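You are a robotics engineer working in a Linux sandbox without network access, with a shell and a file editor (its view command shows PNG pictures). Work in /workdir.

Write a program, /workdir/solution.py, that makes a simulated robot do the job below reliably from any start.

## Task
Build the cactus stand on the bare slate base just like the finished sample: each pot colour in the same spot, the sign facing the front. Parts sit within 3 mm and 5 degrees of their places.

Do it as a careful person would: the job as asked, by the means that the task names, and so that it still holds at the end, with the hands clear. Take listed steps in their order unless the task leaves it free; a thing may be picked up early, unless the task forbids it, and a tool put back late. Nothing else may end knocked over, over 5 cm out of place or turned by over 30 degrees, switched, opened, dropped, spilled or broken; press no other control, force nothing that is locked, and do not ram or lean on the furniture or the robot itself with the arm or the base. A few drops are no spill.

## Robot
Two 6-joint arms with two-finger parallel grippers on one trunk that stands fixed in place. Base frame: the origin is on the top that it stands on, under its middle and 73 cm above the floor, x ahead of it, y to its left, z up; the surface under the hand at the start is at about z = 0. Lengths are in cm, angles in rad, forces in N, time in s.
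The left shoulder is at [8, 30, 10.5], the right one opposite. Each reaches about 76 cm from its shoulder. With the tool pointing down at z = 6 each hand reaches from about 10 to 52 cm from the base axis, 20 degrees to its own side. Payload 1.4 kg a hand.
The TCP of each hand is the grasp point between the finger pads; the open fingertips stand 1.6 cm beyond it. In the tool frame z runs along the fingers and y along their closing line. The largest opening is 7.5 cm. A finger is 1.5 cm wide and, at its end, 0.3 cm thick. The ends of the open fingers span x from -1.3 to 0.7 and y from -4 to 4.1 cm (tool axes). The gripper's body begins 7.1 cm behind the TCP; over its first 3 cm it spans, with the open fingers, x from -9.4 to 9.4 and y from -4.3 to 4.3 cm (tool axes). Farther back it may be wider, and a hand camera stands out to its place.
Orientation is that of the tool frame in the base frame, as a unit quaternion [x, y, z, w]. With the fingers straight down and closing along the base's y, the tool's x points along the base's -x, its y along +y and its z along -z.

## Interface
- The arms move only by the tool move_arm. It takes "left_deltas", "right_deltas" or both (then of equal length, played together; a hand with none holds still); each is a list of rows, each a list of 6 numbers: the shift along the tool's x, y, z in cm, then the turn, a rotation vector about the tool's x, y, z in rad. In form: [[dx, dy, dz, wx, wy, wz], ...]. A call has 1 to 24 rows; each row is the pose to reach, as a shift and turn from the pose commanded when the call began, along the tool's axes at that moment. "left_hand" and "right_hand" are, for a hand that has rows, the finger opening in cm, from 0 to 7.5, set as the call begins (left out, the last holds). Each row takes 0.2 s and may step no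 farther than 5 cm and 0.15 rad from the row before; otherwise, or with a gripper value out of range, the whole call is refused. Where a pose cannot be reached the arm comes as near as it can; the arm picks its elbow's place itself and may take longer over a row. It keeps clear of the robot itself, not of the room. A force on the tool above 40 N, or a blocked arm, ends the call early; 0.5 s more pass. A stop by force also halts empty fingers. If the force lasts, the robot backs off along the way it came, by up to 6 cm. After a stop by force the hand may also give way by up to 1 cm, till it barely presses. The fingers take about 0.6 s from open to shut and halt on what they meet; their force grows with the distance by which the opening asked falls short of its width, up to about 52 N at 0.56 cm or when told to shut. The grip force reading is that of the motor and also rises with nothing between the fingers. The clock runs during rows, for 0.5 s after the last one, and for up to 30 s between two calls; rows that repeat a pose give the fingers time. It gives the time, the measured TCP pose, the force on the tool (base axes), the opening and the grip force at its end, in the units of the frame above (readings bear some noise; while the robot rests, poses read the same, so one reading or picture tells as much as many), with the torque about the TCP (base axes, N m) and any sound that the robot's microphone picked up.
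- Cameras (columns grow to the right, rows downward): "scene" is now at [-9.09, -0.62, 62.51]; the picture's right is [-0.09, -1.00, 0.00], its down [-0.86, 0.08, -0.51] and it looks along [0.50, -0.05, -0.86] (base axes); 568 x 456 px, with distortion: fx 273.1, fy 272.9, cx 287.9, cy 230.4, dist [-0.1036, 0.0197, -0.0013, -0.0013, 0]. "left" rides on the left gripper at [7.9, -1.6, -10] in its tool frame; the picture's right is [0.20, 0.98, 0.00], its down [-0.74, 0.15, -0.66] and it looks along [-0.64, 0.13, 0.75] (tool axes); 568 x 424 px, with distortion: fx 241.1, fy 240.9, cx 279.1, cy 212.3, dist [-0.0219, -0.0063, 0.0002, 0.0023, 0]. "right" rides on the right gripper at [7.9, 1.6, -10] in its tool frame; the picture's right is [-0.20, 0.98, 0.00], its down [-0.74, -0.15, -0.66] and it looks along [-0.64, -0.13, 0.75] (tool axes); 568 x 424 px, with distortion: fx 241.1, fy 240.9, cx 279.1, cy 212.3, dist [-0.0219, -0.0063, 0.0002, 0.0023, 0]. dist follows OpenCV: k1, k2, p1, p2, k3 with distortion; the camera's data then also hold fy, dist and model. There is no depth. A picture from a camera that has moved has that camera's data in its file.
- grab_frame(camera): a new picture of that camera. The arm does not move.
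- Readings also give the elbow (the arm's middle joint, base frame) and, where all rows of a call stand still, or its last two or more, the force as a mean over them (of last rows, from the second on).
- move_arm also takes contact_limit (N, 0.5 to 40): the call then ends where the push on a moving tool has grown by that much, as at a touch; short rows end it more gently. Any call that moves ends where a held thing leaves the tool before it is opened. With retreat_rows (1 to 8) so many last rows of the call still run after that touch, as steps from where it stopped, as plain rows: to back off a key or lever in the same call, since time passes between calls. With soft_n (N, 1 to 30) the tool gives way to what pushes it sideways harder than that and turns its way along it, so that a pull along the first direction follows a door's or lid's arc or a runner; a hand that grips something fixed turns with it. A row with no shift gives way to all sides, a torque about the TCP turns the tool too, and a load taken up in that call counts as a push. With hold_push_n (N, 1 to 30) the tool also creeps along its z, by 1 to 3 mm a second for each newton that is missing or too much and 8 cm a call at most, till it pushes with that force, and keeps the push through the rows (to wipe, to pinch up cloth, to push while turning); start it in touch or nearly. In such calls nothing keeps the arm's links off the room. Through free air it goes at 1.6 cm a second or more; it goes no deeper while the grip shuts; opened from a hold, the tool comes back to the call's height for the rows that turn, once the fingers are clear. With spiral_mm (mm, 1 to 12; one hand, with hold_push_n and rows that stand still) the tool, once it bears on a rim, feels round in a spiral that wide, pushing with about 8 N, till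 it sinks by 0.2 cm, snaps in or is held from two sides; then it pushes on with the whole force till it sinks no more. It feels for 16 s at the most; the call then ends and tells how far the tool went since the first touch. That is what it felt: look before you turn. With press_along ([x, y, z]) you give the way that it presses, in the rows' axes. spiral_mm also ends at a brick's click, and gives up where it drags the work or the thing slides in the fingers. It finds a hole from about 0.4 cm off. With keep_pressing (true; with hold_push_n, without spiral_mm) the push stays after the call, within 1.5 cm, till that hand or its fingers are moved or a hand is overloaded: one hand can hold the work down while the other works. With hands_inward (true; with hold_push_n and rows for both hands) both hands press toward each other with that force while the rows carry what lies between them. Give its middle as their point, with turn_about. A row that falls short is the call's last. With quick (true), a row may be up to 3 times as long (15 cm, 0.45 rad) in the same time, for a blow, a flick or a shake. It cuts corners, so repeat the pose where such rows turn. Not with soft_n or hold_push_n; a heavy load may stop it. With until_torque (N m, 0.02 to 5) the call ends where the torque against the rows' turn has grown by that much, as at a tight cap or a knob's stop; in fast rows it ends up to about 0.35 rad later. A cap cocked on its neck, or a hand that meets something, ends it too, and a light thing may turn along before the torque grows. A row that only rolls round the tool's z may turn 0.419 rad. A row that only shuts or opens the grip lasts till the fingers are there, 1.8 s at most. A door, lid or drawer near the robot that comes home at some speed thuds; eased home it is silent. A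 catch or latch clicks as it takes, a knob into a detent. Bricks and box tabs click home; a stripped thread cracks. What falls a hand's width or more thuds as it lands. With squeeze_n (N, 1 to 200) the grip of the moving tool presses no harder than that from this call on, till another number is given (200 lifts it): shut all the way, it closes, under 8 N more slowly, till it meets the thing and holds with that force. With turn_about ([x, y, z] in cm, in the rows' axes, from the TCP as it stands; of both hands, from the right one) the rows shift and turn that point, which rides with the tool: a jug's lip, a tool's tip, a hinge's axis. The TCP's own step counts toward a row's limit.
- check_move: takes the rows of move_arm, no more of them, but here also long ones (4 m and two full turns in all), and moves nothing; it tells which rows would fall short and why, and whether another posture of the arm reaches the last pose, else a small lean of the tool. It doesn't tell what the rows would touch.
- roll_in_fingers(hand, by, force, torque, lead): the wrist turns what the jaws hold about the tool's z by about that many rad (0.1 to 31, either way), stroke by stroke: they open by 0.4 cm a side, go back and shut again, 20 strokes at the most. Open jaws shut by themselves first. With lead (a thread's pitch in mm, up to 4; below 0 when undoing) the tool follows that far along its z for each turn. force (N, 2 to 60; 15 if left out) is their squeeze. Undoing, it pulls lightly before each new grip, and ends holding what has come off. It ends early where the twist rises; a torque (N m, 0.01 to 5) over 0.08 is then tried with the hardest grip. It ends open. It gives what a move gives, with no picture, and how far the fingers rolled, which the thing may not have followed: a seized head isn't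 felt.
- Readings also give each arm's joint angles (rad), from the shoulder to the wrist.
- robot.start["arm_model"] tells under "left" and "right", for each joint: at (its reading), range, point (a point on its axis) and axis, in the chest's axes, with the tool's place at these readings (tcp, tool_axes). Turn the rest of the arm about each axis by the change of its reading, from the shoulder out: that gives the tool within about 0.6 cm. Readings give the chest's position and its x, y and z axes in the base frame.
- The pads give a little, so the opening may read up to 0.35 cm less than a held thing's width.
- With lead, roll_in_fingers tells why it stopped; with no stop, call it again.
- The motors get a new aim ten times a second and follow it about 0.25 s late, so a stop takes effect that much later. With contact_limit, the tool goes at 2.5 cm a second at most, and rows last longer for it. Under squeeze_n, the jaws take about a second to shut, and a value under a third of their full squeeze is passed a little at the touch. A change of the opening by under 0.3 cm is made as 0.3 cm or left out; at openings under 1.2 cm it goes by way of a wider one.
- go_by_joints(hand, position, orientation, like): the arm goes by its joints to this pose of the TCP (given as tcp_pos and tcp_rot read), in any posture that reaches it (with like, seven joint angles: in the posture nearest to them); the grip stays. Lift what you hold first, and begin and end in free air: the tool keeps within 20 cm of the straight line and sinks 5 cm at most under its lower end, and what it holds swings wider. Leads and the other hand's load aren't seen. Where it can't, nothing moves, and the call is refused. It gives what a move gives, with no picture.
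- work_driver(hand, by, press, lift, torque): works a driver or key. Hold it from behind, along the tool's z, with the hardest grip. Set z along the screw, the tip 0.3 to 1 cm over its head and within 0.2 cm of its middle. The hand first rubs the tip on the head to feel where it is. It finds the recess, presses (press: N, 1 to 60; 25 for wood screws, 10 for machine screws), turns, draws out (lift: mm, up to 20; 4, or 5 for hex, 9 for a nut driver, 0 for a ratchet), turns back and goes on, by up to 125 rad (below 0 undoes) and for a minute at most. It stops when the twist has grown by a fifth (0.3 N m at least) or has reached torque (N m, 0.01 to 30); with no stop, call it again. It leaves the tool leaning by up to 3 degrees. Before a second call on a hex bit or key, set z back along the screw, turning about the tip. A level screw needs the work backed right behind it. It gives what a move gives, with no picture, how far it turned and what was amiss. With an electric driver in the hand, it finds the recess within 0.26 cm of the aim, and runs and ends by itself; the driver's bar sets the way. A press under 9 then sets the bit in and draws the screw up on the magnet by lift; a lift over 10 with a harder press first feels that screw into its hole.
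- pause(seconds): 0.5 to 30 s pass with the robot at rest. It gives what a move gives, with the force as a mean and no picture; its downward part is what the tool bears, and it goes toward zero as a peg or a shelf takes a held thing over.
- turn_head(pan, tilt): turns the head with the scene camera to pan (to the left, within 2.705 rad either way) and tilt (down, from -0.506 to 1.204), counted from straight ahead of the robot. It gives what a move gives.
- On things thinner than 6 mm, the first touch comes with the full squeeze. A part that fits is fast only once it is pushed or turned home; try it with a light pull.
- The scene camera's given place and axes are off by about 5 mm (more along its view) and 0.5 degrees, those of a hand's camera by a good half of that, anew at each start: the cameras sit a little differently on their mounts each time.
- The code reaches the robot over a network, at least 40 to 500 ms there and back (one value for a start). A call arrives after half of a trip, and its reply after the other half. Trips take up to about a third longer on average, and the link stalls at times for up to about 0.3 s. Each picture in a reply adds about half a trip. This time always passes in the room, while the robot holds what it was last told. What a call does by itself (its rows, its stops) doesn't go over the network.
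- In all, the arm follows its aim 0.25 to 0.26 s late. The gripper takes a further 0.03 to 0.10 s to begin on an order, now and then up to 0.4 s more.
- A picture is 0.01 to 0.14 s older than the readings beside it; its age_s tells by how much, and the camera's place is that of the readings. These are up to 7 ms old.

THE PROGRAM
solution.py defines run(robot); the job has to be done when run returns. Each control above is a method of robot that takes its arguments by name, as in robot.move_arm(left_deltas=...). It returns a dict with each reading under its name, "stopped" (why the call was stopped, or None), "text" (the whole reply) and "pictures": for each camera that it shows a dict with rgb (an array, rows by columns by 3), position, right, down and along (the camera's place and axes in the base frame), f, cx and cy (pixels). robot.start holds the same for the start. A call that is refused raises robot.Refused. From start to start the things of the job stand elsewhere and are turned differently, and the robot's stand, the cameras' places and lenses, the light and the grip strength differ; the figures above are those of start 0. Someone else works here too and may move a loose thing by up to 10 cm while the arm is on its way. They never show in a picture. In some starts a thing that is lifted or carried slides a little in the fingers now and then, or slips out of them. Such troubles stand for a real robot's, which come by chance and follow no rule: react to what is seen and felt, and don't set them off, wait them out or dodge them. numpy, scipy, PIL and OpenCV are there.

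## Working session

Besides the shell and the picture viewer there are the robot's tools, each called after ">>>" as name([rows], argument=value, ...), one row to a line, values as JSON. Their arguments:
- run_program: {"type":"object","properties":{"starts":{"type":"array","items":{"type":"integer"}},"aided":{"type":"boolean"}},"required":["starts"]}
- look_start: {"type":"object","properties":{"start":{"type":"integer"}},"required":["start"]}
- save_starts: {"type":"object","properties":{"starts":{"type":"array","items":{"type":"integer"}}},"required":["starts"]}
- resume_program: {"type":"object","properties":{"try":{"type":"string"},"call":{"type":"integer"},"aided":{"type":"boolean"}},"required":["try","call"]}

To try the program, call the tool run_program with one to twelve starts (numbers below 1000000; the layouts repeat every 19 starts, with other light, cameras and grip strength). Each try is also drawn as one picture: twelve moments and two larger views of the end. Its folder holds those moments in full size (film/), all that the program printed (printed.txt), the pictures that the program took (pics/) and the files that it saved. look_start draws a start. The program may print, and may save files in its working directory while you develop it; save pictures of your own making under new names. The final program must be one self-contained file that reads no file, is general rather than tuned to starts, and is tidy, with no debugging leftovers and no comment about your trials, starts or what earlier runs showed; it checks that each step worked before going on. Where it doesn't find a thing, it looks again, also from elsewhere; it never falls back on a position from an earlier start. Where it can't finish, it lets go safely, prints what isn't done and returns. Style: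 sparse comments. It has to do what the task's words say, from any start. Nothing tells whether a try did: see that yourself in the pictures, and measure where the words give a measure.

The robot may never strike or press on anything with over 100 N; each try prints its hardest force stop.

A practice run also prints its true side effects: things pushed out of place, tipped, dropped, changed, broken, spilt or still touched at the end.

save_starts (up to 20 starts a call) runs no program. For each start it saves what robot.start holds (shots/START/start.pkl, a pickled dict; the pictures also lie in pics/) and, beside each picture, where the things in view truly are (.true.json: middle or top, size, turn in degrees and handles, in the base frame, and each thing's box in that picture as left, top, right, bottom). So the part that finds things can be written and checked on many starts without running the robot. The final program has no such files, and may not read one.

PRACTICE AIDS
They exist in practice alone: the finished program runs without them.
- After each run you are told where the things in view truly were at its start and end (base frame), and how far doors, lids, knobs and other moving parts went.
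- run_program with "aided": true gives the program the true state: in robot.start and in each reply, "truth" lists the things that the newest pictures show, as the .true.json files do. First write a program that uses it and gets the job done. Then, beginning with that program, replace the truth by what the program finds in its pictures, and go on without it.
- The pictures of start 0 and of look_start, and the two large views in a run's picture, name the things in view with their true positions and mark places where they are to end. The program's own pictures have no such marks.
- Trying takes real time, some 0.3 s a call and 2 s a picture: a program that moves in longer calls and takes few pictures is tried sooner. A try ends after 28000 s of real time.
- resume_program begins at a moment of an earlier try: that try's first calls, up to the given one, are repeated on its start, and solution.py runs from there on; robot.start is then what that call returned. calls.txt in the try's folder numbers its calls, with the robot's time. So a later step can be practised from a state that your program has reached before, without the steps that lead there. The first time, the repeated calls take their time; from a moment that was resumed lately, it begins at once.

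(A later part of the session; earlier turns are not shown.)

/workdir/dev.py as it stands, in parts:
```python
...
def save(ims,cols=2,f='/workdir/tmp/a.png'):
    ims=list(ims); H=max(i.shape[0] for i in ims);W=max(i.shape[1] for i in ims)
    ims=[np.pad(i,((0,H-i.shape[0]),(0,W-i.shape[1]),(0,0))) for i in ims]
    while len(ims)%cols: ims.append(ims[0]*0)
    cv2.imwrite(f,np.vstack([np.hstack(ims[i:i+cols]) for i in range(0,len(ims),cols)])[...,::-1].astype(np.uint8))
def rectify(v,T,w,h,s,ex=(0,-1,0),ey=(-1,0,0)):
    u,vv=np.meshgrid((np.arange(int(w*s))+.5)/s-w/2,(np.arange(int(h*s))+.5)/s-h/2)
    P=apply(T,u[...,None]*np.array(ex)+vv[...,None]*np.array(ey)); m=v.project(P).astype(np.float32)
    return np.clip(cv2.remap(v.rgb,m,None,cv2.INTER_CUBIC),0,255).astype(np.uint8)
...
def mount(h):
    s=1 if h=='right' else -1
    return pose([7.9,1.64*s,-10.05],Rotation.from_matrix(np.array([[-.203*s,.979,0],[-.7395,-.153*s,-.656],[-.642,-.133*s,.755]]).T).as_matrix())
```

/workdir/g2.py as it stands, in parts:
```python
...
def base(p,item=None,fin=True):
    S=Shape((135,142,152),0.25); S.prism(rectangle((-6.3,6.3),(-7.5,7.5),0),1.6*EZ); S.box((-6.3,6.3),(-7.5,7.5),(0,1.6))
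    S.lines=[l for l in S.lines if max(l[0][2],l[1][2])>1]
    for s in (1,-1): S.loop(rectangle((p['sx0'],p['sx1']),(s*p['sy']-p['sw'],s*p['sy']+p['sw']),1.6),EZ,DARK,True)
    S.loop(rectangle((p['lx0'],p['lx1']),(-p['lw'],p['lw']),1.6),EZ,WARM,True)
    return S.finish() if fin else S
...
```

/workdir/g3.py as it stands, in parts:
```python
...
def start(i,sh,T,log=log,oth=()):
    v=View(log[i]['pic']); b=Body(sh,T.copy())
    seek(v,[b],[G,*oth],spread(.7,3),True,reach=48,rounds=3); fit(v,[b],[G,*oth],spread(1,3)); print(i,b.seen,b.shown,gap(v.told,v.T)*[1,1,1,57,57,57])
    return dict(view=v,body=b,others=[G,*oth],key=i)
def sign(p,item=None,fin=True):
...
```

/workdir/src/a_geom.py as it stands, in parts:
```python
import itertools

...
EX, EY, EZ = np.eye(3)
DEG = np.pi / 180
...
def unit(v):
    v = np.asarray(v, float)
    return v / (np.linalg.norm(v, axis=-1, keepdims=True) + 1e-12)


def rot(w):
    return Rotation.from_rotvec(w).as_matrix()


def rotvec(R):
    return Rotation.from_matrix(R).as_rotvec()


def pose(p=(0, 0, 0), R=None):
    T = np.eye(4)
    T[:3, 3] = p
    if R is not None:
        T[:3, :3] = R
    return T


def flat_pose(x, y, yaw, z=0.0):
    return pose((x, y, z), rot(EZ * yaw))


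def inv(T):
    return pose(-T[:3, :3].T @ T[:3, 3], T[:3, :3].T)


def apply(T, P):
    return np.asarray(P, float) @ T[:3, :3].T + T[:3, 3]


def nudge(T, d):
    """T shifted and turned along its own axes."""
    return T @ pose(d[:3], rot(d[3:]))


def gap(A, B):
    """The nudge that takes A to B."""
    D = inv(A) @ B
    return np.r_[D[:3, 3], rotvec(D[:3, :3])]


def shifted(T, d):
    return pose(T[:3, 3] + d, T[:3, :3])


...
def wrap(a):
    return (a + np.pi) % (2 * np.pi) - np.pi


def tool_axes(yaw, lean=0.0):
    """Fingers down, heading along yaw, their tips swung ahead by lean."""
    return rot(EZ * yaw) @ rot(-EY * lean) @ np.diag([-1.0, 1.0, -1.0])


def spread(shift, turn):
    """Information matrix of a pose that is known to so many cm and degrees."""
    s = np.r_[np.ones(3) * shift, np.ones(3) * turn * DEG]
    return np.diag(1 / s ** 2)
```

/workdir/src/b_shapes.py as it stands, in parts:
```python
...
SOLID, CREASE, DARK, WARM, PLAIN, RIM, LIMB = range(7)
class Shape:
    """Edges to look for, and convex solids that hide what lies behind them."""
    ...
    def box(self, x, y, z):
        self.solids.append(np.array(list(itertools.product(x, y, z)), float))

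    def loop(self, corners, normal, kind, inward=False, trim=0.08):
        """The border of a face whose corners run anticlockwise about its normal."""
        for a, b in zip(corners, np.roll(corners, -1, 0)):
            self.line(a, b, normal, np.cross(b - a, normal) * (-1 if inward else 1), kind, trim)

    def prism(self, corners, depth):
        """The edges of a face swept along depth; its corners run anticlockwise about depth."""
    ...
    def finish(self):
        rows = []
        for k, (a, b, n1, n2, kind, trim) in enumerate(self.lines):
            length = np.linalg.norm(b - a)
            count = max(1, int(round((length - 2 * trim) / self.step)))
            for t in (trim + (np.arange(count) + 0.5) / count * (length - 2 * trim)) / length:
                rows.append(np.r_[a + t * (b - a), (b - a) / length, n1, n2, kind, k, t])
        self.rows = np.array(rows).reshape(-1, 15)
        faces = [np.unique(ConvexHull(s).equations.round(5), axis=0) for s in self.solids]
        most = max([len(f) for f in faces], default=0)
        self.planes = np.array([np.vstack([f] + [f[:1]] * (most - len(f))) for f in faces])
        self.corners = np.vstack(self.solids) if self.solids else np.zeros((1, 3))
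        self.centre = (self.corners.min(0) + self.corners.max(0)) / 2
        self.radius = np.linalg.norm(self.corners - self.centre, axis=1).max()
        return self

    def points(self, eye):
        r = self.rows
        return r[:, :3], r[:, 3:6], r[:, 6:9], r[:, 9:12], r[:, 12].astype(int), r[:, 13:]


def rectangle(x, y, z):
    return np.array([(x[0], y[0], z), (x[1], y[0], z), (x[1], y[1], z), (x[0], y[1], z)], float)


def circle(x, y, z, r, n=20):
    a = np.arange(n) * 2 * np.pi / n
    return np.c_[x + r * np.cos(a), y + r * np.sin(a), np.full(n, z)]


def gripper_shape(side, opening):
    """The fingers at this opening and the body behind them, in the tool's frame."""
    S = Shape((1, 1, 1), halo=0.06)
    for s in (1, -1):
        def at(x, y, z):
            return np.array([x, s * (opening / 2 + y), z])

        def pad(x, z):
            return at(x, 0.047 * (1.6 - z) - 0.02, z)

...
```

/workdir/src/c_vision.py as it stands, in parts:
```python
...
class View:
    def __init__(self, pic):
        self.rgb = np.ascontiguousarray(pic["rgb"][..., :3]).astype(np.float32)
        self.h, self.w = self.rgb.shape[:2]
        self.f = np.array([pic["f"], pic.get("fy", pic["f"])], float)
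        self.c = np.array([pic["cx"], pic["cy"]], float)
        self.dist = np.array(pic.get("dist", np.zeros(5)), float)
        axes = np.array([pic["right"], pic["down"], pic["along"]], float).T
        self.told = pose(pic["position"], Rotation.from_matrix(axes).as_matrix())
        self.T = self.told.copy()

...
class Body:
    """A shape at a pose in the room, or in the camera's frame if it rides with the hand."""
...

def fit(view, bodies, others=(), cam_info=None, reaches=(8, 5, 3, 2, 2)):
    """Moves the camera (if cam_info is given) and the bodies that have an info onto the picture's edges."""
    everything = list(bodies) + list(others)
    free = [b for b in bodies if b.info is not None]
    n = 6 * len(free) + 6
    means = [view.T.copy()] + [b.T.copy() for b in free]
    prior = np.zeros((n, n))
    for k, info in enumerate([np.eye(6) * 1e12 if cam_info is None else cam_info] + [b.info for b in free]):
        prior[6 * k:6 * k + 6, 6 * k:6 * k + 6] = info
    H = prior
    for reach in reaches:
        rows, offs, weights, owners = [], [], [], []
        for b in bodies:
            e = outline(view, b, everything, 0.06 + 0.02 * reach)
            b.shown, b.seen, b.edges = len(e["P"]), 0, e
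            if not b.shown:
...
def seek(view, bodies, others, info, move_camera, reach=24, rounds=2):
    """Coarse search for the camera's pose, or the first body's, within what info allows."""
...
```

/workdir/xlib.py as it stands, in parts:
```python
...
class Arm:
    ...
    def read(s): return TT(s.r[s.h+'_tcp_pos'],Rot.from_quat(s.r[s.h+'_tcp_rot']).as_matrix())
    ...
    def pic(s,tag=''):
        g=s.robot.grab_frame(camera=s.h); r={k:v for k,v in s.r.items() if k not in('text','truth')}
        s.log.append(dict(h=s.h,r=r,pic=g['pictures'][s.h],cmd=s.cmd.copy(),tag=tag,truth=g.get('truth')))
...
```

View /workdir/tmp/a.png

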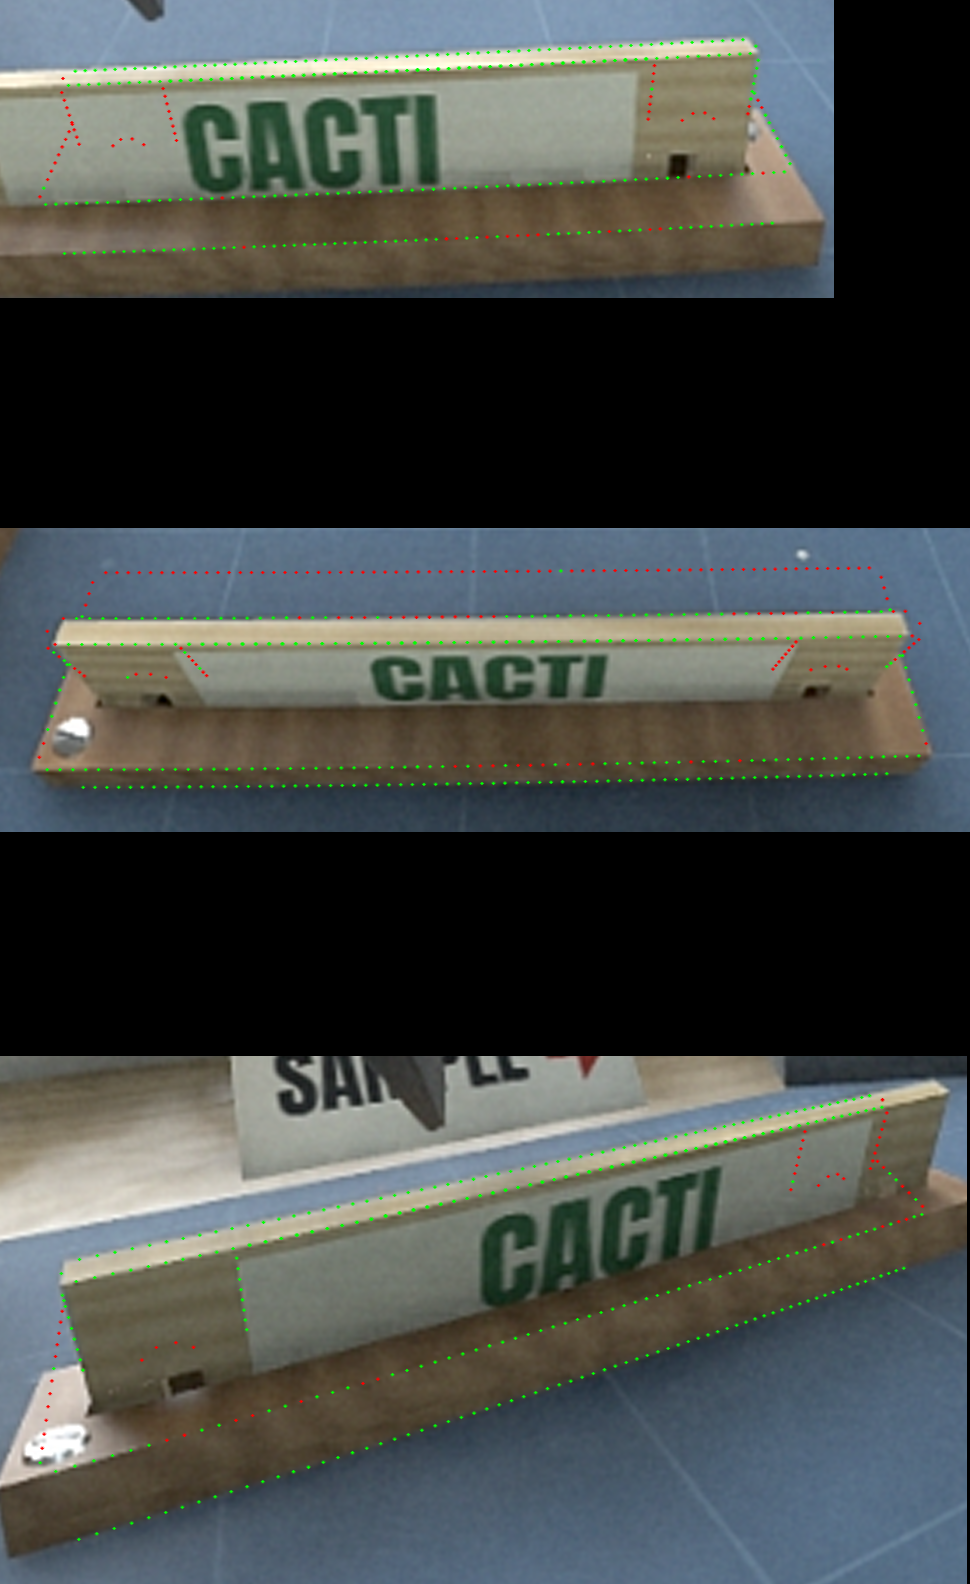

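```bash
cd /workdir; cat > t2.py <<'E'
exec(open('dev.py').read())
save([pickle.load(open(f'shots/{k}/start.pkl','rb'))['pictures']['scene']['rgb'][...,:3] for k in (0,3,6,13,16,18)],3)
import json
for k in range(19):
    d=json.load(open(f'shots/{k}/pics/000_scene.true.json')); d=d['things']
    f=lambda n:' '.join('(%.0f,%.0f,%d)'%(*t['centre'][:2],t['yaw']+90) for t in d if n in t['name'])
    print(k,'base',f('bare'),'pan',f('side panel'),'sign',f('shop'),'boards',f('shelf board'))
E
python t2.py
```

```text
0 base (26,-11,2) pan (45,10,0) (45,4,0) sign (42,-8,0) boards (8,-7,188) (26,6,31) (35,8,6)
1 base (28,-10,-11) pan (45,10,0) (45,4,0) sign (42,-8,0) boards (12,6,100) (24,12,14) (32,10,-7)
2 base (31,-10,-6) pan (45,10,0) (45,4,0) sign (42,-8,0) boards (14,-12,208) (19,9,114) (35,8,171)
3 base (29,-10,-10) pan (45,10,0) (45,4,0) sign (42,-8,0) boards (9,10,5) (14,-15,211) (30,5,115)
4 base (29,-6,-11) pan (45,14,0) (45,10,0) sign (42,-2,0) boards (16,-3,173) (28,17,-11) (36,12,-4)
5 base (30,-11,0) pan (45,10,0) (45,4,0) sign (42,-8,0) boards (9,-7,9) (24,6,17) (34,6,-14)
6 base (31,-8,-9) pan (45,10,0) (45,4,0) sign (42,-8,0) boards (10,8,82) (14,-9,164) (44,14,-85)
7 base (31,-9,5) pan (45,10,0) (45,4,0) sign (42,-8,0) boards (14,6,196) (24,12,18) (45,14,101)
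8 base (30,-6,-3) pan (45,14,0) (45,10,0) sign (42,-2,0) boards (13,14,268) (17,-6,-11) (30,11,-56)
9 base (30,-8,9) pan (45,10,0) (45,4,0) sign (42,-8,0) boards (13,10,-21) (24,11,27) (14,-15,236)
10 base (30,-8,6) pan (45,10,0) (45,4,0) sign (42,-8,0) boards (10,-15,209) (14,-2,87) (24,9,169)
11 base (32,-11,6) pan (45,10,0) (45,4,0) sign (42,-8,0) boards (26,6,151) (35,10,184) (13,-3,217)
12 base (31,-10,-1) pan (45,10,0) (45,4,0) sign (42,-8,0) boards (13,1,114) (26,11,15) (35,7,5)
13 base (30,-14,-2) pan (45,4,0) (45,-0,0) sign (42,-12,0) boards (59,6,207) (10,2,-12) (31,6,-25)
14 base (27,-11,-11) pan (45,10,0) (45,4,0) sign (42,-8,0) boards (24,7,-3) (33,11,-26) (11,0,-15)
15 base (32,-9,1) pan (45,10,0) (45,4,0) sign (42,-8,0) boards (22,12,196) (13,-12,249) (32,7,5)
16 base (29,-16,-9) pan (45,4,0) (45,-0,0) sign (42,-12,0) boards (12,3,24) (23,4,-8) (36,4,0)
17 base (28,-21,-4) pan (45,-0,0) (45,-6,0) sign (42,-18,0) boards (10,0,199) (27,0,-24) (34,-2,3)
18 base (30,-9,2) pan (45,10,0) (45,4,0) sign (42,-8,0) boards (20,12,130) (12,-2,-33) (32,8,-8)
```

View /workdir/tmp/a.png

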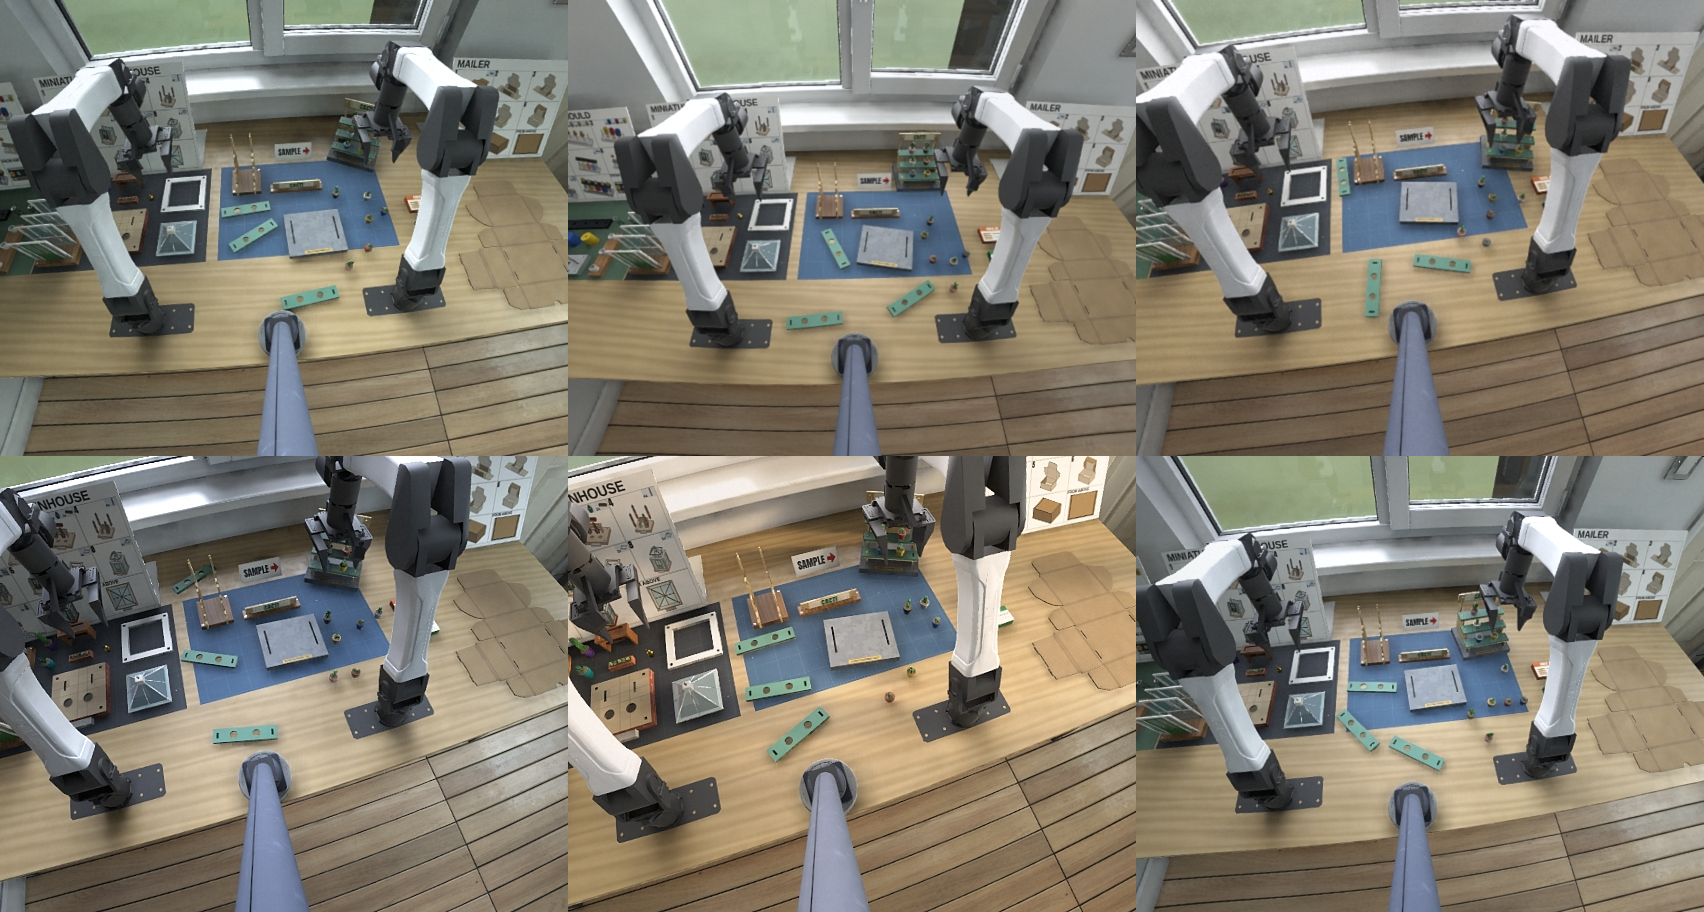

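```bash
cd /workdir; python - <<'E'
s=open('src/a_geom.py').read()
s=s.replace('''def rot(w):
    return Rotation.from_rotvec(w).as_matrix()


def rotvec(R):
    return Rotation.from_matrix(R).as_rotvec()
''','''def rot(w):
    return cv2.Rodrigues(np.array(w, float))[0]


def rotvec(R):
    v = np.array([R[2, 1] - R[1, 2], R[0, 2] - R[2, 0], R[1, 0] - R[0, 1]]) / 2
    sin, cos = np.sqrt(v @ v), (np.trace(R) - 1) / 2
    if cos < -0.9:
        return Rotation.from_matrix(R).as_rotvec()
    return v * np.arctan2(sin, cos) / max(sin, 1e-12)


def frame(x, y, z):
    return Rotation.from_matrix(np.array([x, y, z], float).T).as_matrix()
''')
open('src/a_geom.py','w').write(s)
s=open('src/c_vision.py').read()
s=s.replace('''        axes = np.array([pic["right"], pic["down"], pic["along"]], float).T
        self.told = pose(pic["position"], Rotation.from_matrix(axes).as_matrix())
''','''        self.told = pose(pic["position"], frame(pic["right"], pic["down"], pic["along"]))
''')
open('src/c_vision.py','w').write(s)
s=open('src/b_shapes.py').read()
s=s.replace('''        self.radius = np.linalg.norm(self.corners - self.centre, axis=1).max()
        return self
''','''        self.radius = np.linalg.norm(self.corners - self.centre, axis=1).max()
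        self.blocks = np.array([np.r_[s.min(0), s.max(0), 0] for s in self.solids])
        return self

    def skin(self, step):
        """Points along the edges of its solids."""
        out = []
        for s in self.solids:
            for face in ConvexHull(s).simplices:
                for a, b in itertools.combinations(s[face], 2):
                    out.append(np.linspace(a, b, 2 + int(np.linalg.norm(b - a) / step)))
        out = np.vstack(out)
        return out[np.unique(np.round(out / step * 1.5), axis=0, return_index=True)[1]]
''')
s=s[:s.index('WOOD = ')]+'''def block_shape(x, y, z):
    S = Shape((1, 1, 1))
    S.box(x, y, z)
    return S.finish()


# A stand's frame: x to its back, y to its left, z up from the table.
WOOD, SLATE, GREEN = (178, 152, 104), (135, 142, 152), (92, 150, 122)
BASE_TOP, SLOT_X, SLOT_Y, TONGUE = 1.6, 0.6, 5.8, 1.1
STEP_X, STEP_Z, TAB = (-3.93, -0.73, 2.47), (2.0, 4.4, 6.8), 0.85
POST_X, POST_Z, FORK, NOTCH = 4.8, 12.68, 1.15, 1.15
BOARD_TOP, POCKET_Y, POCKET = 0.8, 2.4, 0.5
POT_TOP, POT_BAND, POT_RADII = 1.9, 1.4, (0.7, 0.88, 1.0)


def base_shape():
    S = Shape(SLATE, 0.25)
    S.prism(rectangle((-6.3, 6.3), (-7.5, 7.5), 0), BASE_TOP * EZ)
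    S.lines = [line for line in S.lines if max(line[0][2], line[1][2]) > 1]
    S.box((-6.3, 6.3), (-7.5, 7.5), (0, BASE_TOP))
    for y in (SLOT_Y, -SLOT_Y):
        S.loop(rectangle((SLOT_X - 3.51, SLOT_X + 3.51), (y - 0.21, y + 0.21), BASE_TOP), EZ, DARK, True)
    S.loop(rectangle((-6.07, -5.27), (-3.5, 3.5), BASE_TOP), EZ, WARM, True)
    return S.finish()


def panel_shape():
    S = Shape(WOOD)
    border = []
    for x, z in zip(STEP_X, STEP_Z):
        front, top = round(x - 1.57, 2), z + TAB
        border += [(front, z), (x - 0.6, z), (x - 0.6, top - 0.1), (x - 0.5, top), (x + 0.5, top),
                   (x + 0.6, top - 0.1), (x + 0.6, z), (front + 3.2, z)]
        S.box((front, 5.5), (-0.2, 0.2), (0, z))
        S.box((x - 0.6, x + 0.6), (-0.2, 0.2), (z, top))
    floor = POST_Z - FORK
    border += [(4.1, POST_Z), (POST_X - 0.25, POST_Z), (POST_X - 0.25, floor), (POST_X + 0.25, floor),
               (POST_X + 0.25, POST_Z), (5.5, POST_Z), (5.5, 0), (SLOT_X + 3.5, 0), (SLOT_X + 3.5, -TONGUE),
               (SLOT_X - 3.5, -TONGUE), (SLOT_X - 3.5, 0), (-5.5, 0)]
    S.box((4.1, 5.5), (-0.2, 0.2), (0, floor))
    S.box((4.1, POST_X - 0.25), (-0.2, 0.2), (floor, POST_Z))
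    S.box((POST_X + 0.25, 5.5), (-0.2, 0.2), (floor, POST_Z))
    S.box((SLOT_X - 3.5, SLOT_X + 3.5), (-0.2, 0.2), (-TONGUE, 0))
    S.prism([(x, -0.2, z) for x, z in border], 0.4 * EY)
    return S.finish()


def board_shape():
    S = Shape(GREEN)
    S.prism(rectangle((-1.5, 1.5), (-6.8, 6.8), 0.3), (BOARD_TOP - 0.3) * EZ)
    S.box((-1.5, 1.5), (-6.8, 6.8), (0, BOARD_TOP))
    for s in (1, -1):
        S.loop(rectangle((-0.62, 0.62), (s * SLOT_Y - 0.22, s * SLOT_Y + 0.22), BOARD_TOP), EZ, DARK, True)
        S.loop(circle(0, s * POCKET_Y, BOARD_TOP, 0.82, 24), EZ, RIM, True, 0)
    return S.finish()


def sign_shape():
    S = Shape(WOOD)
    border = [(-6.8, 0)]
    for y in (-SLOT_Y, SLOT_Y):
        border += [(y - 0.22, 0), (y - 0.22, NOTCH), (y + 0.22, NOTCH), (y + 0.22, 0)]
    S.prism([(-0.2, y, z) for y, z in border + [(6.8, 0), (6.8, 2.8), (-6.8, 2.8)]], 0.4 * EX)
    S.box((-0.2, 0.2), (-6.8, 6.8), (NOTCH, 2.8))
    S.box((-0.2, 0.2), (-5.58, 5.58), (0, NOTCH))
    S.box((-0.2, 0.2), (6.02, 6.8), (0, NOTCH))
    S.box((-0.2, 0.2), (-6.8, -6.02), (0, NOTCH))
    return S.finish()
'''
open('src/b_shapes.py','w').write(s)
E
cat > src/d_arm.py <<'E'


# ---------------------------------------------------------------- an arm

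JOINTS = [0, 1, 3, 4, 5, 6]
FRICTION = np.array([0.007, 0.017, 0.015, 0.011, 0.012, 0.011])
SCATTER = np.array([0.0025, 0.003, 0.004, 0.003, 0.0025, 0.0025])
PLAY = np.array([0.18, 0.05, 0.02, 0.02, 0.1, 0.065]) * DEG
# What the motors don't read: joint offsets, sag under gravity, and the tool's seat.
USUAL = np.r_[np.zeros(6), np.array([0, 0.2, -0.15, 1.6, 2.8, -1]) * DEG, 0.24, 0, -0.1, 0, 0, 0]
UNUSUAL = np.r_[np.array([1, 1, 1, 3, 3, 3, 0.01, 0.5, 0.5, 1.5, 1.5, 1]) * DEG, [0.08] * 3, [0.4 * DEG] * 3]


class Trouble(Exception):
    pass


class Stopped(Trouble):
    pass


class Arm:
    def __init__(self, robot, name):
        self.robot, self.name, self.side = robot, name, 1 if name == "right" else -1
        start = robot.start
        model = start["arm_model"][name]
        chest = pose(start["chest position"], frame(*start["chest axes"]))
        self.zero, self.limits = np.array(model["at"])[JOINTS], np.array(model["range"])[JOINTS]
        self.points = apply(chest, np.array(model["point"])[JOINTS])
        self.axes = unit(np.array(model["axis"])[JOINTS]) @ chest[:3, :3].T
        self.home = chest @ pose(model["tcp"], frame(*model["tool_axes"]))
        self.errors, self.friction, self.play = USUAL.copy(), FRICTION.copy(), np.zeros(6)
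        self.read(start)
        self.mount = inv(self.told) @ View(start["pictures"][name]).told
        self.aim, self.aim_known = self.q.copy(), False
        self.opening, self.load = self.width, None

    def read(self, reply):
        get = {key[len(self.name) + 1:]: value for key, value in reply.items() if key.startswith(self.name)}
        self.told = pose(get["tcp_pos"], Rotation.from_quat(get["tcp_rot"]).as_matrix())
        self.width, self.force = get["gripper_width"], np.array(get["contact_force"], float)
        q = np.array(get["joint angles"])[JOINTS]
        T, J = self.jacobian(q)
        w = np.array([0.05, 0.05, 0.05, 1, 1, 1])
        J, e = J * w[:, None], self.miss(T, self.told) * w
        self.q = q + np.linalg.solve(J.T @ J + np.eye(6), J.T @ e)

    # kinematics

    def chain(self, q):
        R, p = np.eye(3), np.zeros(3)
        axes, points = np.empty((6, 3)), np.empty((6, 3))
        for i in range(6):
            axes[i], points[i] = R @ self.axes[i], R @ self.points[i] + p
            R = R @ rot(self.axes[i] * (q[i] - self.zero[i]))
            p = points[i] - R @ self.points[i]
        return pose(p, R) @ self.home, axes, points

    def jacobian(self, q):
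        T, axes, points = self.chain(q)
        return T, np.vstack([np.cross(axes, T[:3, 3] - points).T, axes.T])

    @staticmethod
    def miss(T, goal):
        return np.r_[goal[:3, 3] - T[:3, 3], rotvec(goal[:3, :3] @ T[:3, :3].T)]

    def tool_at(self, q, play=0.0, errors=None):
        """Where the tool truly is at these motor readings."""
        errors = self.errors if errors is None else errors
        T, axes, points = self.chain(q)
        lever = np.zeros(6)
        for mass, at, last in ((0.5, points[2], 2), (0.5, points[3], 3), (1.0, T[:3, 3] - 10 * T[:3, 2], 6)):
            d = at - points[:last]
            lever[:last] += mass * (d[:, 0] * axes[:last, 1] - d[:, 1] * axes[:last, 0]) / 30
        return nudge(self.chain(q + errors[:6] + errors[6:12] * lever - PLAY * play)[0], errors[12:])

    @property
    def tool(self):
        return self.tool_at(self.q, self.play)

    def solve(self, goal, q=None, margin=0.035):
        """Motor readings that put the tool at goal, and by how much (cm) they miss it."""
        if q is None:
            away = goal[:3, 3] - 14 * goal[:3, 2] - self.points[0]
            turn = np.arctan2(away[1], away[0])
            roll = wrap(turn - np.arctan2(-goal[0, 1], goal[1, 1]))
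            q = np.array([turn, 0.1, 1.7, 1.1, 1.57, np.clip(roll, -2, 2)])
        low, high = self.limits[:, 0] + margin, self.limits[:, 1] - margin
        q, w = np.clip(q, low, high), np.array([1, 1, 1, 8, 8, 8])
        for _ in range(25):
            J, e = self.jacobian(q)[1] * w[:, None], self.miss(self.tool_at(q), goal) * w
            step = np.linalg.solve(J.T @ J + 0.2 * np.eye(6), J.T @ e)
            J = J * ~((q <= low) & (step < 0) | (q >= high) & (step > 0))
            step = np.linalg.solve(J.T @ J + 0.2 * np.eye(6), J.T @ e)
            q = np.clip(q + step * min(1, 0.4 / (np.abs(step).max() + 1e-9)), low, high)
            if np.abs(step).max() < 3e-4:
                break
        return q, np.linalg.norm(e)

    # motion

    def jump(self, q):
        T = self.chain(q)[0]
        self.read(self.robot.go_by_joints(hand=self.name, position=T[:3, 3].tolist(),
                                          orientation=Rotation.from_matrix(T[:3, :3]).as_quat().tolist(),
                                          like=np.insert(q, 2, 0.0).tolist()))
        self.aim, self.aim_known = q.copy(), True

    def send(self, aims, opening=None, **options):
        """Gives the motors these aims, a row each."""
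        rows = [self.aim]
        for q in aims:
            step = gap(self.chain(rows[-1])[0], self.chain(q)[0])
            parts = 1 + int(max(np.linalg.norm(step[:3]) / 4.3, np.linalg.norm(step[3:]) / 0.125))
            rows += list(np.linspace(rows[-1], q, parts + 1)[1:])
        if opening is not None:
            self.opening = options[self.name + "_hand"] = float(opening)
        for k in range(1, len(rows), 24):
            part, origin, motor = rows[k:k + 24], self.chain(self.aim)[0], self.q
            options[self.name + "_deltas"] = [gap(origin, self.chain(q)[0]).tolist() for q in part]
            reply = self.robot.move_arm(**options)
            self.read(reply)
            for q in part[:-1] + [None]:
                moved = self.q if q is None else np.clip(motor, q - self.friction, q + self.friction)
                self.play, motor = np.clip(self.play + (moved - motor) / PLAY, -1, 1), moved
            self.aim = part[-1].copy()
            if reply["stopped"] or np.abs(self.aim - self.q).max() > 0.2:
                self.aim, self.aim_known = self.q.copy(), False
                raise Stopped(f"the {self.name} arm stopped: {reply['stopped'] or 'it fell short'}")

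    def follow(self, path, opening=None, **options):
        """Takes the joints along a path, leading each by its friction."""
        at, aims = self.q, []
        for q in path:
            way = np.sign(q - at) * (np.abs(q - at) > 0.001)
            aims.append(np.clip(q + way * self.friction, self.limits[:, 0] + 0.008, self.limits[:, 1] - 0.008))
            at = np.where(way, q, at)
        self.send(aims, opening, **options)

    def line(self, goal, start=None, q=None, pace=1.5):
        """Joint path that takes the tool straight to goal and eases in; None if it is out of reach."""
        start, q = self.tool if start is None else start, self.q if q is None else q
        d = gap(start, goal)
        n = 2 + int(max(np.linalg.norm(d[:3]), np.linalg.norm(d[3:]) * 20) / pace)
        path = []
        for s in 1 - (1 - np.arange(1, n + 1) / n) ** 1.5:
            q, off = self.solve(nudge(start, s * d), q)
            if off > 0.25:
                return None
            path.append(q)
        return path

    def glide(self, goal, pace=1.5, opening=None):
        path = self.line(goal, pace=pace)
        if path is None:
            raise Trouble(f"the {self.name} hand can't reach there")
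        self.follow(path, opening)

    def picture(self):
        view = View(self.robot.grab_frame(camera=self.name)["pictures"][self.name])
        view.T = self.tool @ self.mount
        return view

    def fingers(self):
        return Body(gripper_shape(self.side, round(self.width, 2)), inv(self.mount), rides=True)
E
cat > t2.py <<'E'
exec(open('dev.py').read())
class Rb: start=pickle.load(open('shots/0/start.pkl','rb'))
A=Arm(Rb,'right'); print(A.mount, gap(mount('right'),A.mount)); print(repr(Rb.start['pictures']['right']['right'].tolist()),Rb.start['pictures']['right']['position'].tolist())
t=time.time()
for y in (0,90,-60):
    q,e=A.solve(pose((30,-10,8),tool_axes(y*DEG,20*DEG)));print(q,e)
q,e=A.solve(pose((35,-10,25),tool_axes(0,0)));print(q,e)
print(time.time()-t); t=time.time(); g=gripper_shape(1,2.); print(time.time()-t); t=time.time(); print(len(g.skin(.8)),time.time()-t)
for f in (panel_shape,board_shape,sign_shape): s=f(); print(len(s.rows),len(s.skin(.6)))
E
python t2.py
```

```text
[[ -0.202  -0.738  -0.644   7.872]
 [  0.979  -0.153  -0.132   1.654]
 [ -0.001  -0.657   0.754 -10.018]
 [  0.      0.      0.      1.   ]] [ 0.02  -0.002  0.04  -0.002  0.002 -0.   ]
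[0.2076, 0.9782, 0.0068] [32.18, -27.84, 22.37]
[0.721 0.052 1.94  0.88  1.797 0.691] 0.00026010091806181557
[ 0.662  0.071  1.917  0.932  1.3   -0.879] 0.00039610491926140174
[0.735 0.19  1.774 1.252 1.909 1.795] 0.0016849005758665624
[0.523 0.256 1.05  1.501 1.54  0.543] 2.761305672114054
0.013411283493041992
0.006880283355712891
740 0.00928497314453125
541 301
404 196
360 154
```

```bash
cd /workdir; python - <<'E'
s=open('src/c_vision.py').read()
s+='''

def match(bodies):
    return sum(b.seen for b in bodies) / max(sum(b.shown for b in bodies), 1)


def search(view, bodies, others, info, move_camera, enough=0.8, tries=6, reach=24):
    """Fits the camera or the first body, from more and more starting points; gives the best match."""
    rng = np.random.default_rng(1)
    holder = view if move_camera else bodies[0]
    start, best = holder.T.copy(), (-1, None)
    if not move_camera:
        holder.info = info
    for k in range(tries + 1):
        holder.T = nudge(start, rng.multivariate_normal(np.zeros(6), np.linalg.inv(info)) * (k > 1))
        if k:
            seek(view, bodies, others, info, move_camera, reach, 2 + (reach > 30))
        fit(view, bodies, others, info if move_camera else None, origin=start)
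        best = max(best, (match(bodies) * min(1, sum(b.shown for b in bodies) / 30), holder.T), key=lambda b: b[0])
        if best[0] >= enough:
            return best[0]
    holder.T = best[1]
    fit(view, bodies, others, info if move_camera else None, (2, 2), start)
    return best[0]
'''
s=s.replace("def fit(view, bodies, others=(), cam_info=None, reaches=(8, 5, 3, 2, 2)):","def fit(view, bodies, others=(), cam_info=None, reaches=(8, 5, 3, 2, 2), origin=None):")
s=s.replace('''    prior = np.zeros((n, n))
''','''    if origin is not None:
        means[int(cam_info is None)] = origin
    prior = np.zeros((n, n))
''')
open('src/c_vision.py','w').write(s)
s=open('src/b_shapes.py').read()
s=s.replace("def gripper_shape(","@functools.lru_cache(64)\ndef gripper_shape(")
open('src/b_shapes.py','w').write(s)
s=open('src/a_geom.py').read()
s=s.replace("import itertools","import functools\nimport itertools")
open('src/a_geom.py','w').write(s)
E
cat > src/e_room.py <<'E'


# ---------------------------------------------------------------- keeping clear of things

@functools.lru_cache(64)
def hand_points(opening):
    """Points that cover the hand, in the tool's frame, each with a radius."""
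    fingers, body = Shape((1, 1, 1)), Shape((1, 1, 1))
    fingers.solids = gripper_shape(1, opening).solids[:4]
    body.box((-9.3, 6.3), (-4.2, 4.2), (-10, -7.4))
    body.solids.append(np.array([(x, y, z) for x, z in ((6.3, -7.4), (9.4, -8.6), (11, -10.3), (7.9, -13.2))
                                 for y in (-4, 4)], float))
    wrist = [(0, 0, z, 4.0) for z in (-12, -15, -18)]
    return np.vstack([np.pad(fingers.skin(0.7), ((0, 0), (0, 1))),
                      np.pad(body.skin(1.2), ((0, 0), (0, 1)), constant_values=0.2), wrist])


@functools.lru_cache(64)
def load_points(shape):
    return np.pad(shape.skin(0.6), ((0, 0), (0, 1)))


def post_shape(radius, height):
    S = block_shape((-radius, radius), (-radius, radius), (0, height))
    S.blocks = np.array([[0, 0, 0, 0, 0, max(height - radius, 0), radius]], float)
    return S


def distance(points, bodies):
    """Least distance from balls (x, y, z, radius) to the bodies' blocks."""
    least = 9.0
    for b in bodies:
        P = (points[:, :3] - b.T[:3, 3]) @ b.T[:3, :3]
        near = np.linalg.norm(P - b.shape.centre, axis=1) - points[:, 3] < b.shape.radius + least
        if near.any():
            B, P = b.shape.blocks, P[near, None]
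            out = np.maximum(B[:, :3] - P, P - B[:, 3:6])
            d = np.linalg.norm(np.maximum(out, 0), axis=2) + np.minimum(out.max(2), 0)
            least = min(least, (d - B[:, 6] - points[near, 3:]).min())
    return least


def clearance(arm, q, bodies, opening, load=None, floor=0.0):
    """How far the arm, and a load (shape, pose in the tool's frame), stay from bodies and the table."""
    T, joints = arm.tool_at(q), arm.chain(q)[2]
    balls = hand_points(round(opening, 1))
    if load is not None:
        balls = np.vstack([balls, np.pad(apply(load[1], load_points(load[0])[:, :3]), ((0, 0), (0, 1)))])
    links = np.vstack([np.linspace(joints[2], joints[3], 8), (joints[3] + joints[4]) / 2, joints[4]])
    balls = np.vstack([np.c_[apply(T, balls[:, :3]), balls[:, 3]], np.c_[links, np.full(len(links), 4.0)]])
    return min(distance(balls, bodies), (balls[:, 2] - balls[:, 3]).min() - floor)


def resample(arm, corners, step, turn):
    """Joint path through corners in steps of about so many cm or rad, slow at both ends."""
    path = np.vstack([corners[:1]] + [np.linspace(a, b, 9)[1:] for a, b in zip(corners, corners[1:])])
    poses = [arm.chain(q)[0] for q in path]
    gaps = np.array([gap(a, b) for a, b in zip(poses, poses[1:])])
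    length = np.maximum(np.linalg.norm(gaps[:, :3], axis=1) / step, np.linalg.norm(gaps[:, 3:], axis=1) / turn)
    length = np.r_[0, np.cumsum(length + 1e-6)]
    n = int(length[-1]) + 3
    pace = np.minimum(1, np.minimum(np.arange(1, n + 1) / 2, np.arange(n, 0, -1) / 3))
    at = np.cumsum(pace) / pace.sum() * length[-1]
    return np.array([np.interp(at, length, path[:, j]) for j in range(6)]).T


def route(arm, start, goal, bodies, opening, load, margin):
    """Corners of a joint path from start to goal that keeps the margin, over the top if need be."""
    def room(q):
        return clearance(arm, q, bodies, opening, load)

    def climb(q, height, back):
        T, out = arm.tool_at(q), [q]
        rise = height - T[2, 3]
        for s in np.linspace(0, 1, 2 + int(rise / 4))[1:] if rise > 0.5 else ():
            way = EZ - back * (T[:3, 2] - T[2, 2] * EZ)
            out.append(arm.solve(shifted(T, s * rise * way), out[-1])[0])
        return out

    ends = [(arm.tool_at(q)[:3, 3], room(q)) for q in (start, goal)]
    top = max(p[2] for p, _ in ends)
    best = (-9, None)
    for height in [0, top, top + 3] + [h for h in (12, 15, 18, 21, 24, 28, 32) if h > top + 4]:
        for back in (0, 0.7) if height else (0,):
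            corners = climb(start, height, back) + climb(goal, height, back)[::-1]
            worst = 9
            for q in resample(arm, corners, 1.2, 0.08):
                at = arm.tool_at(q)[:3, 3]
                need = min([margin] + [0.7 * free - 0.1 + 0.1 * np.linalg.norm(at - p) for p, free in ends])
                worst = min(worst, room(q) - need)
                if worst < best[0]:
                    break
            if worst >= 0:
                return corners
            best = max(best, (worst, corners), key=lambda b: b[0])
    return best[1] if best[0] > -0.5 * margin else None
E
cat > src/f_calib.py <<'E'


# ---------------------------------------------------------------- calibration

def looking_at(arm, target, axes, span, below=20 * DEG):
    """Tool pose whose camera has the target at that span, below the fingers."""
    ray = axes @ arm.mount[:3, :3] @ np.array([0, -np.sin(below), np.cos(below)])
    return pose(target - span * ray - axes @ arm.mount[:3, 3], axes)


def seat_camera(arm, views):
    """Finds where the camera sits, from how it shows the fingers."""
    found = []
    for view in views:
        fingers = arm.fingers()
        if search(view, [fingers], (), spread(0.3, 0.05), False, 0.7, 2, 14) > 0.5:
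            found.append(fingers.T[:3, 3])
    if found:
        arm.mount = inv(pose(np.median(found, 0), arm.mount[:3, :3].T))


class Calibration:
    """Fits an arm's errors and the base's pose to where its camera was seen to be over the base."""
    NOISE = np.diag(np.r_[[0.04] * 3, [0.12 * DEG] * 3] ** 2)

    def __init__(self, arm, base, doubt):
        self.arm, self.base, self.shots = arm, base, []
        self.mean, self.sigma = np.r_[USUAL, np.zeros(6)], np.r_[UNUSUAL, doubt]
        self.x, self.H = np.r_[arm.errors, np.zeros(6)], np.diag(1 / self.sigma ** 2)

    def camera(self, q, play, x):
        return inv(nudge(self.base, x[18:])) @ self.arm.tool_at(q, play, x[:18]) @ self.arm.mount

    def slopes(self, q, play=0.0):
        T = self.camera(q, play, self.x)
        return T, np.array([gap(T, self.camera(q, play, self.x + d)) for d in np.eye(24) * 1e-5]).T / 1e-5

    def doubt(self, q):
        J = self.slopes(q)[1]
        return J @ np.linalg.solve(self.H, J.T) + self.NOISE

    def choose(self, candidates, count):
        slopes, H, chosen = [self.slopes(q)[1] for q in candidates], self.H.copy(), []
        W = np.linalg.inv(self.NOISE)
        for _ in range(min(count, len(candidates))):
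            gain = [-np.inf if k in chosen else np.linalg.slogdet(H + J.T @ W @ J)[1] for k, J in enumerate(slopes)]
            chosen.append(int(np.argmax(gain)))
            H += slopes[chosen[-1]].T @ W @ slopes[chosen[-1]]
        return [candidates[k] for k in chosen]

    def add(self, camera, cov):
        self.shots.append((self.arm.q.copy(), self.arm.play.copy(), camera, np.linalg.inv(cov + self.NOISE)))
        for _ in range(3):
            self.H, pull, self.misfits = np.diag(1 / self.sigma ** 2), (self.mean - self.x) / self.sigma ** 2, []
            for q, play, seen, W in self.shots:
                T, J = self.slopes(q, play)
                e = gap(T, seen)
                self.misfits.append(np.sqrt(e @ W @ e))
                W = W / (1 + (self.misfits[-1] / 8) ** 2 * (_ > 0))
                self.H, pull = self.H + J.T @ W @ J, pull + J.T @ W @ e
            self.x = self.x + np.linalg.solve(self.H, pull)
        self.arm.errors = self.x[:18].copy()
        return nudge(self.base, self.x[18:])
E
cat > mk.py <<'E'
import sys,glob
parts=[open(f).read() for f in sorted(glob.glob('/workdir/src/[a-z]_*.py'))]+[open(a).read() for a in sys.argv[1:]]
open('/workdir/solution.py','w').write(''.join(parts))
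import py_compile; py_compile.compile('/workdir/solution.py',doraise=True)
E
cat > t2.py <<'E'
exec(open('dev.py').read())
st=pickle.load(open('shots/0/start.pkl','rb')); v=View(st['pictures']['scene'])
im=rectify(v,flat_pose(30,0,0),130,80,9)
for x in range(-10,71,10): cv2.line(im,(0,int((70-x)*9)),(1170,int((70-x)*9)),(255,255,0)); cv2.putText(im,str(x),(2,int((70-x)*9)),0,.5,(255,0,0),2)
for y in range(-60,61,10): cv2.line(im,(int((65-y)*9),0),(int((65-y)*9),720),(255,255,0)); cv2.putText(im,str(y),(int((65-y)*9),12),0,.5,(255,0,0),2)
save([im],1)
E
python t2.py
```

```text
(no output)
```

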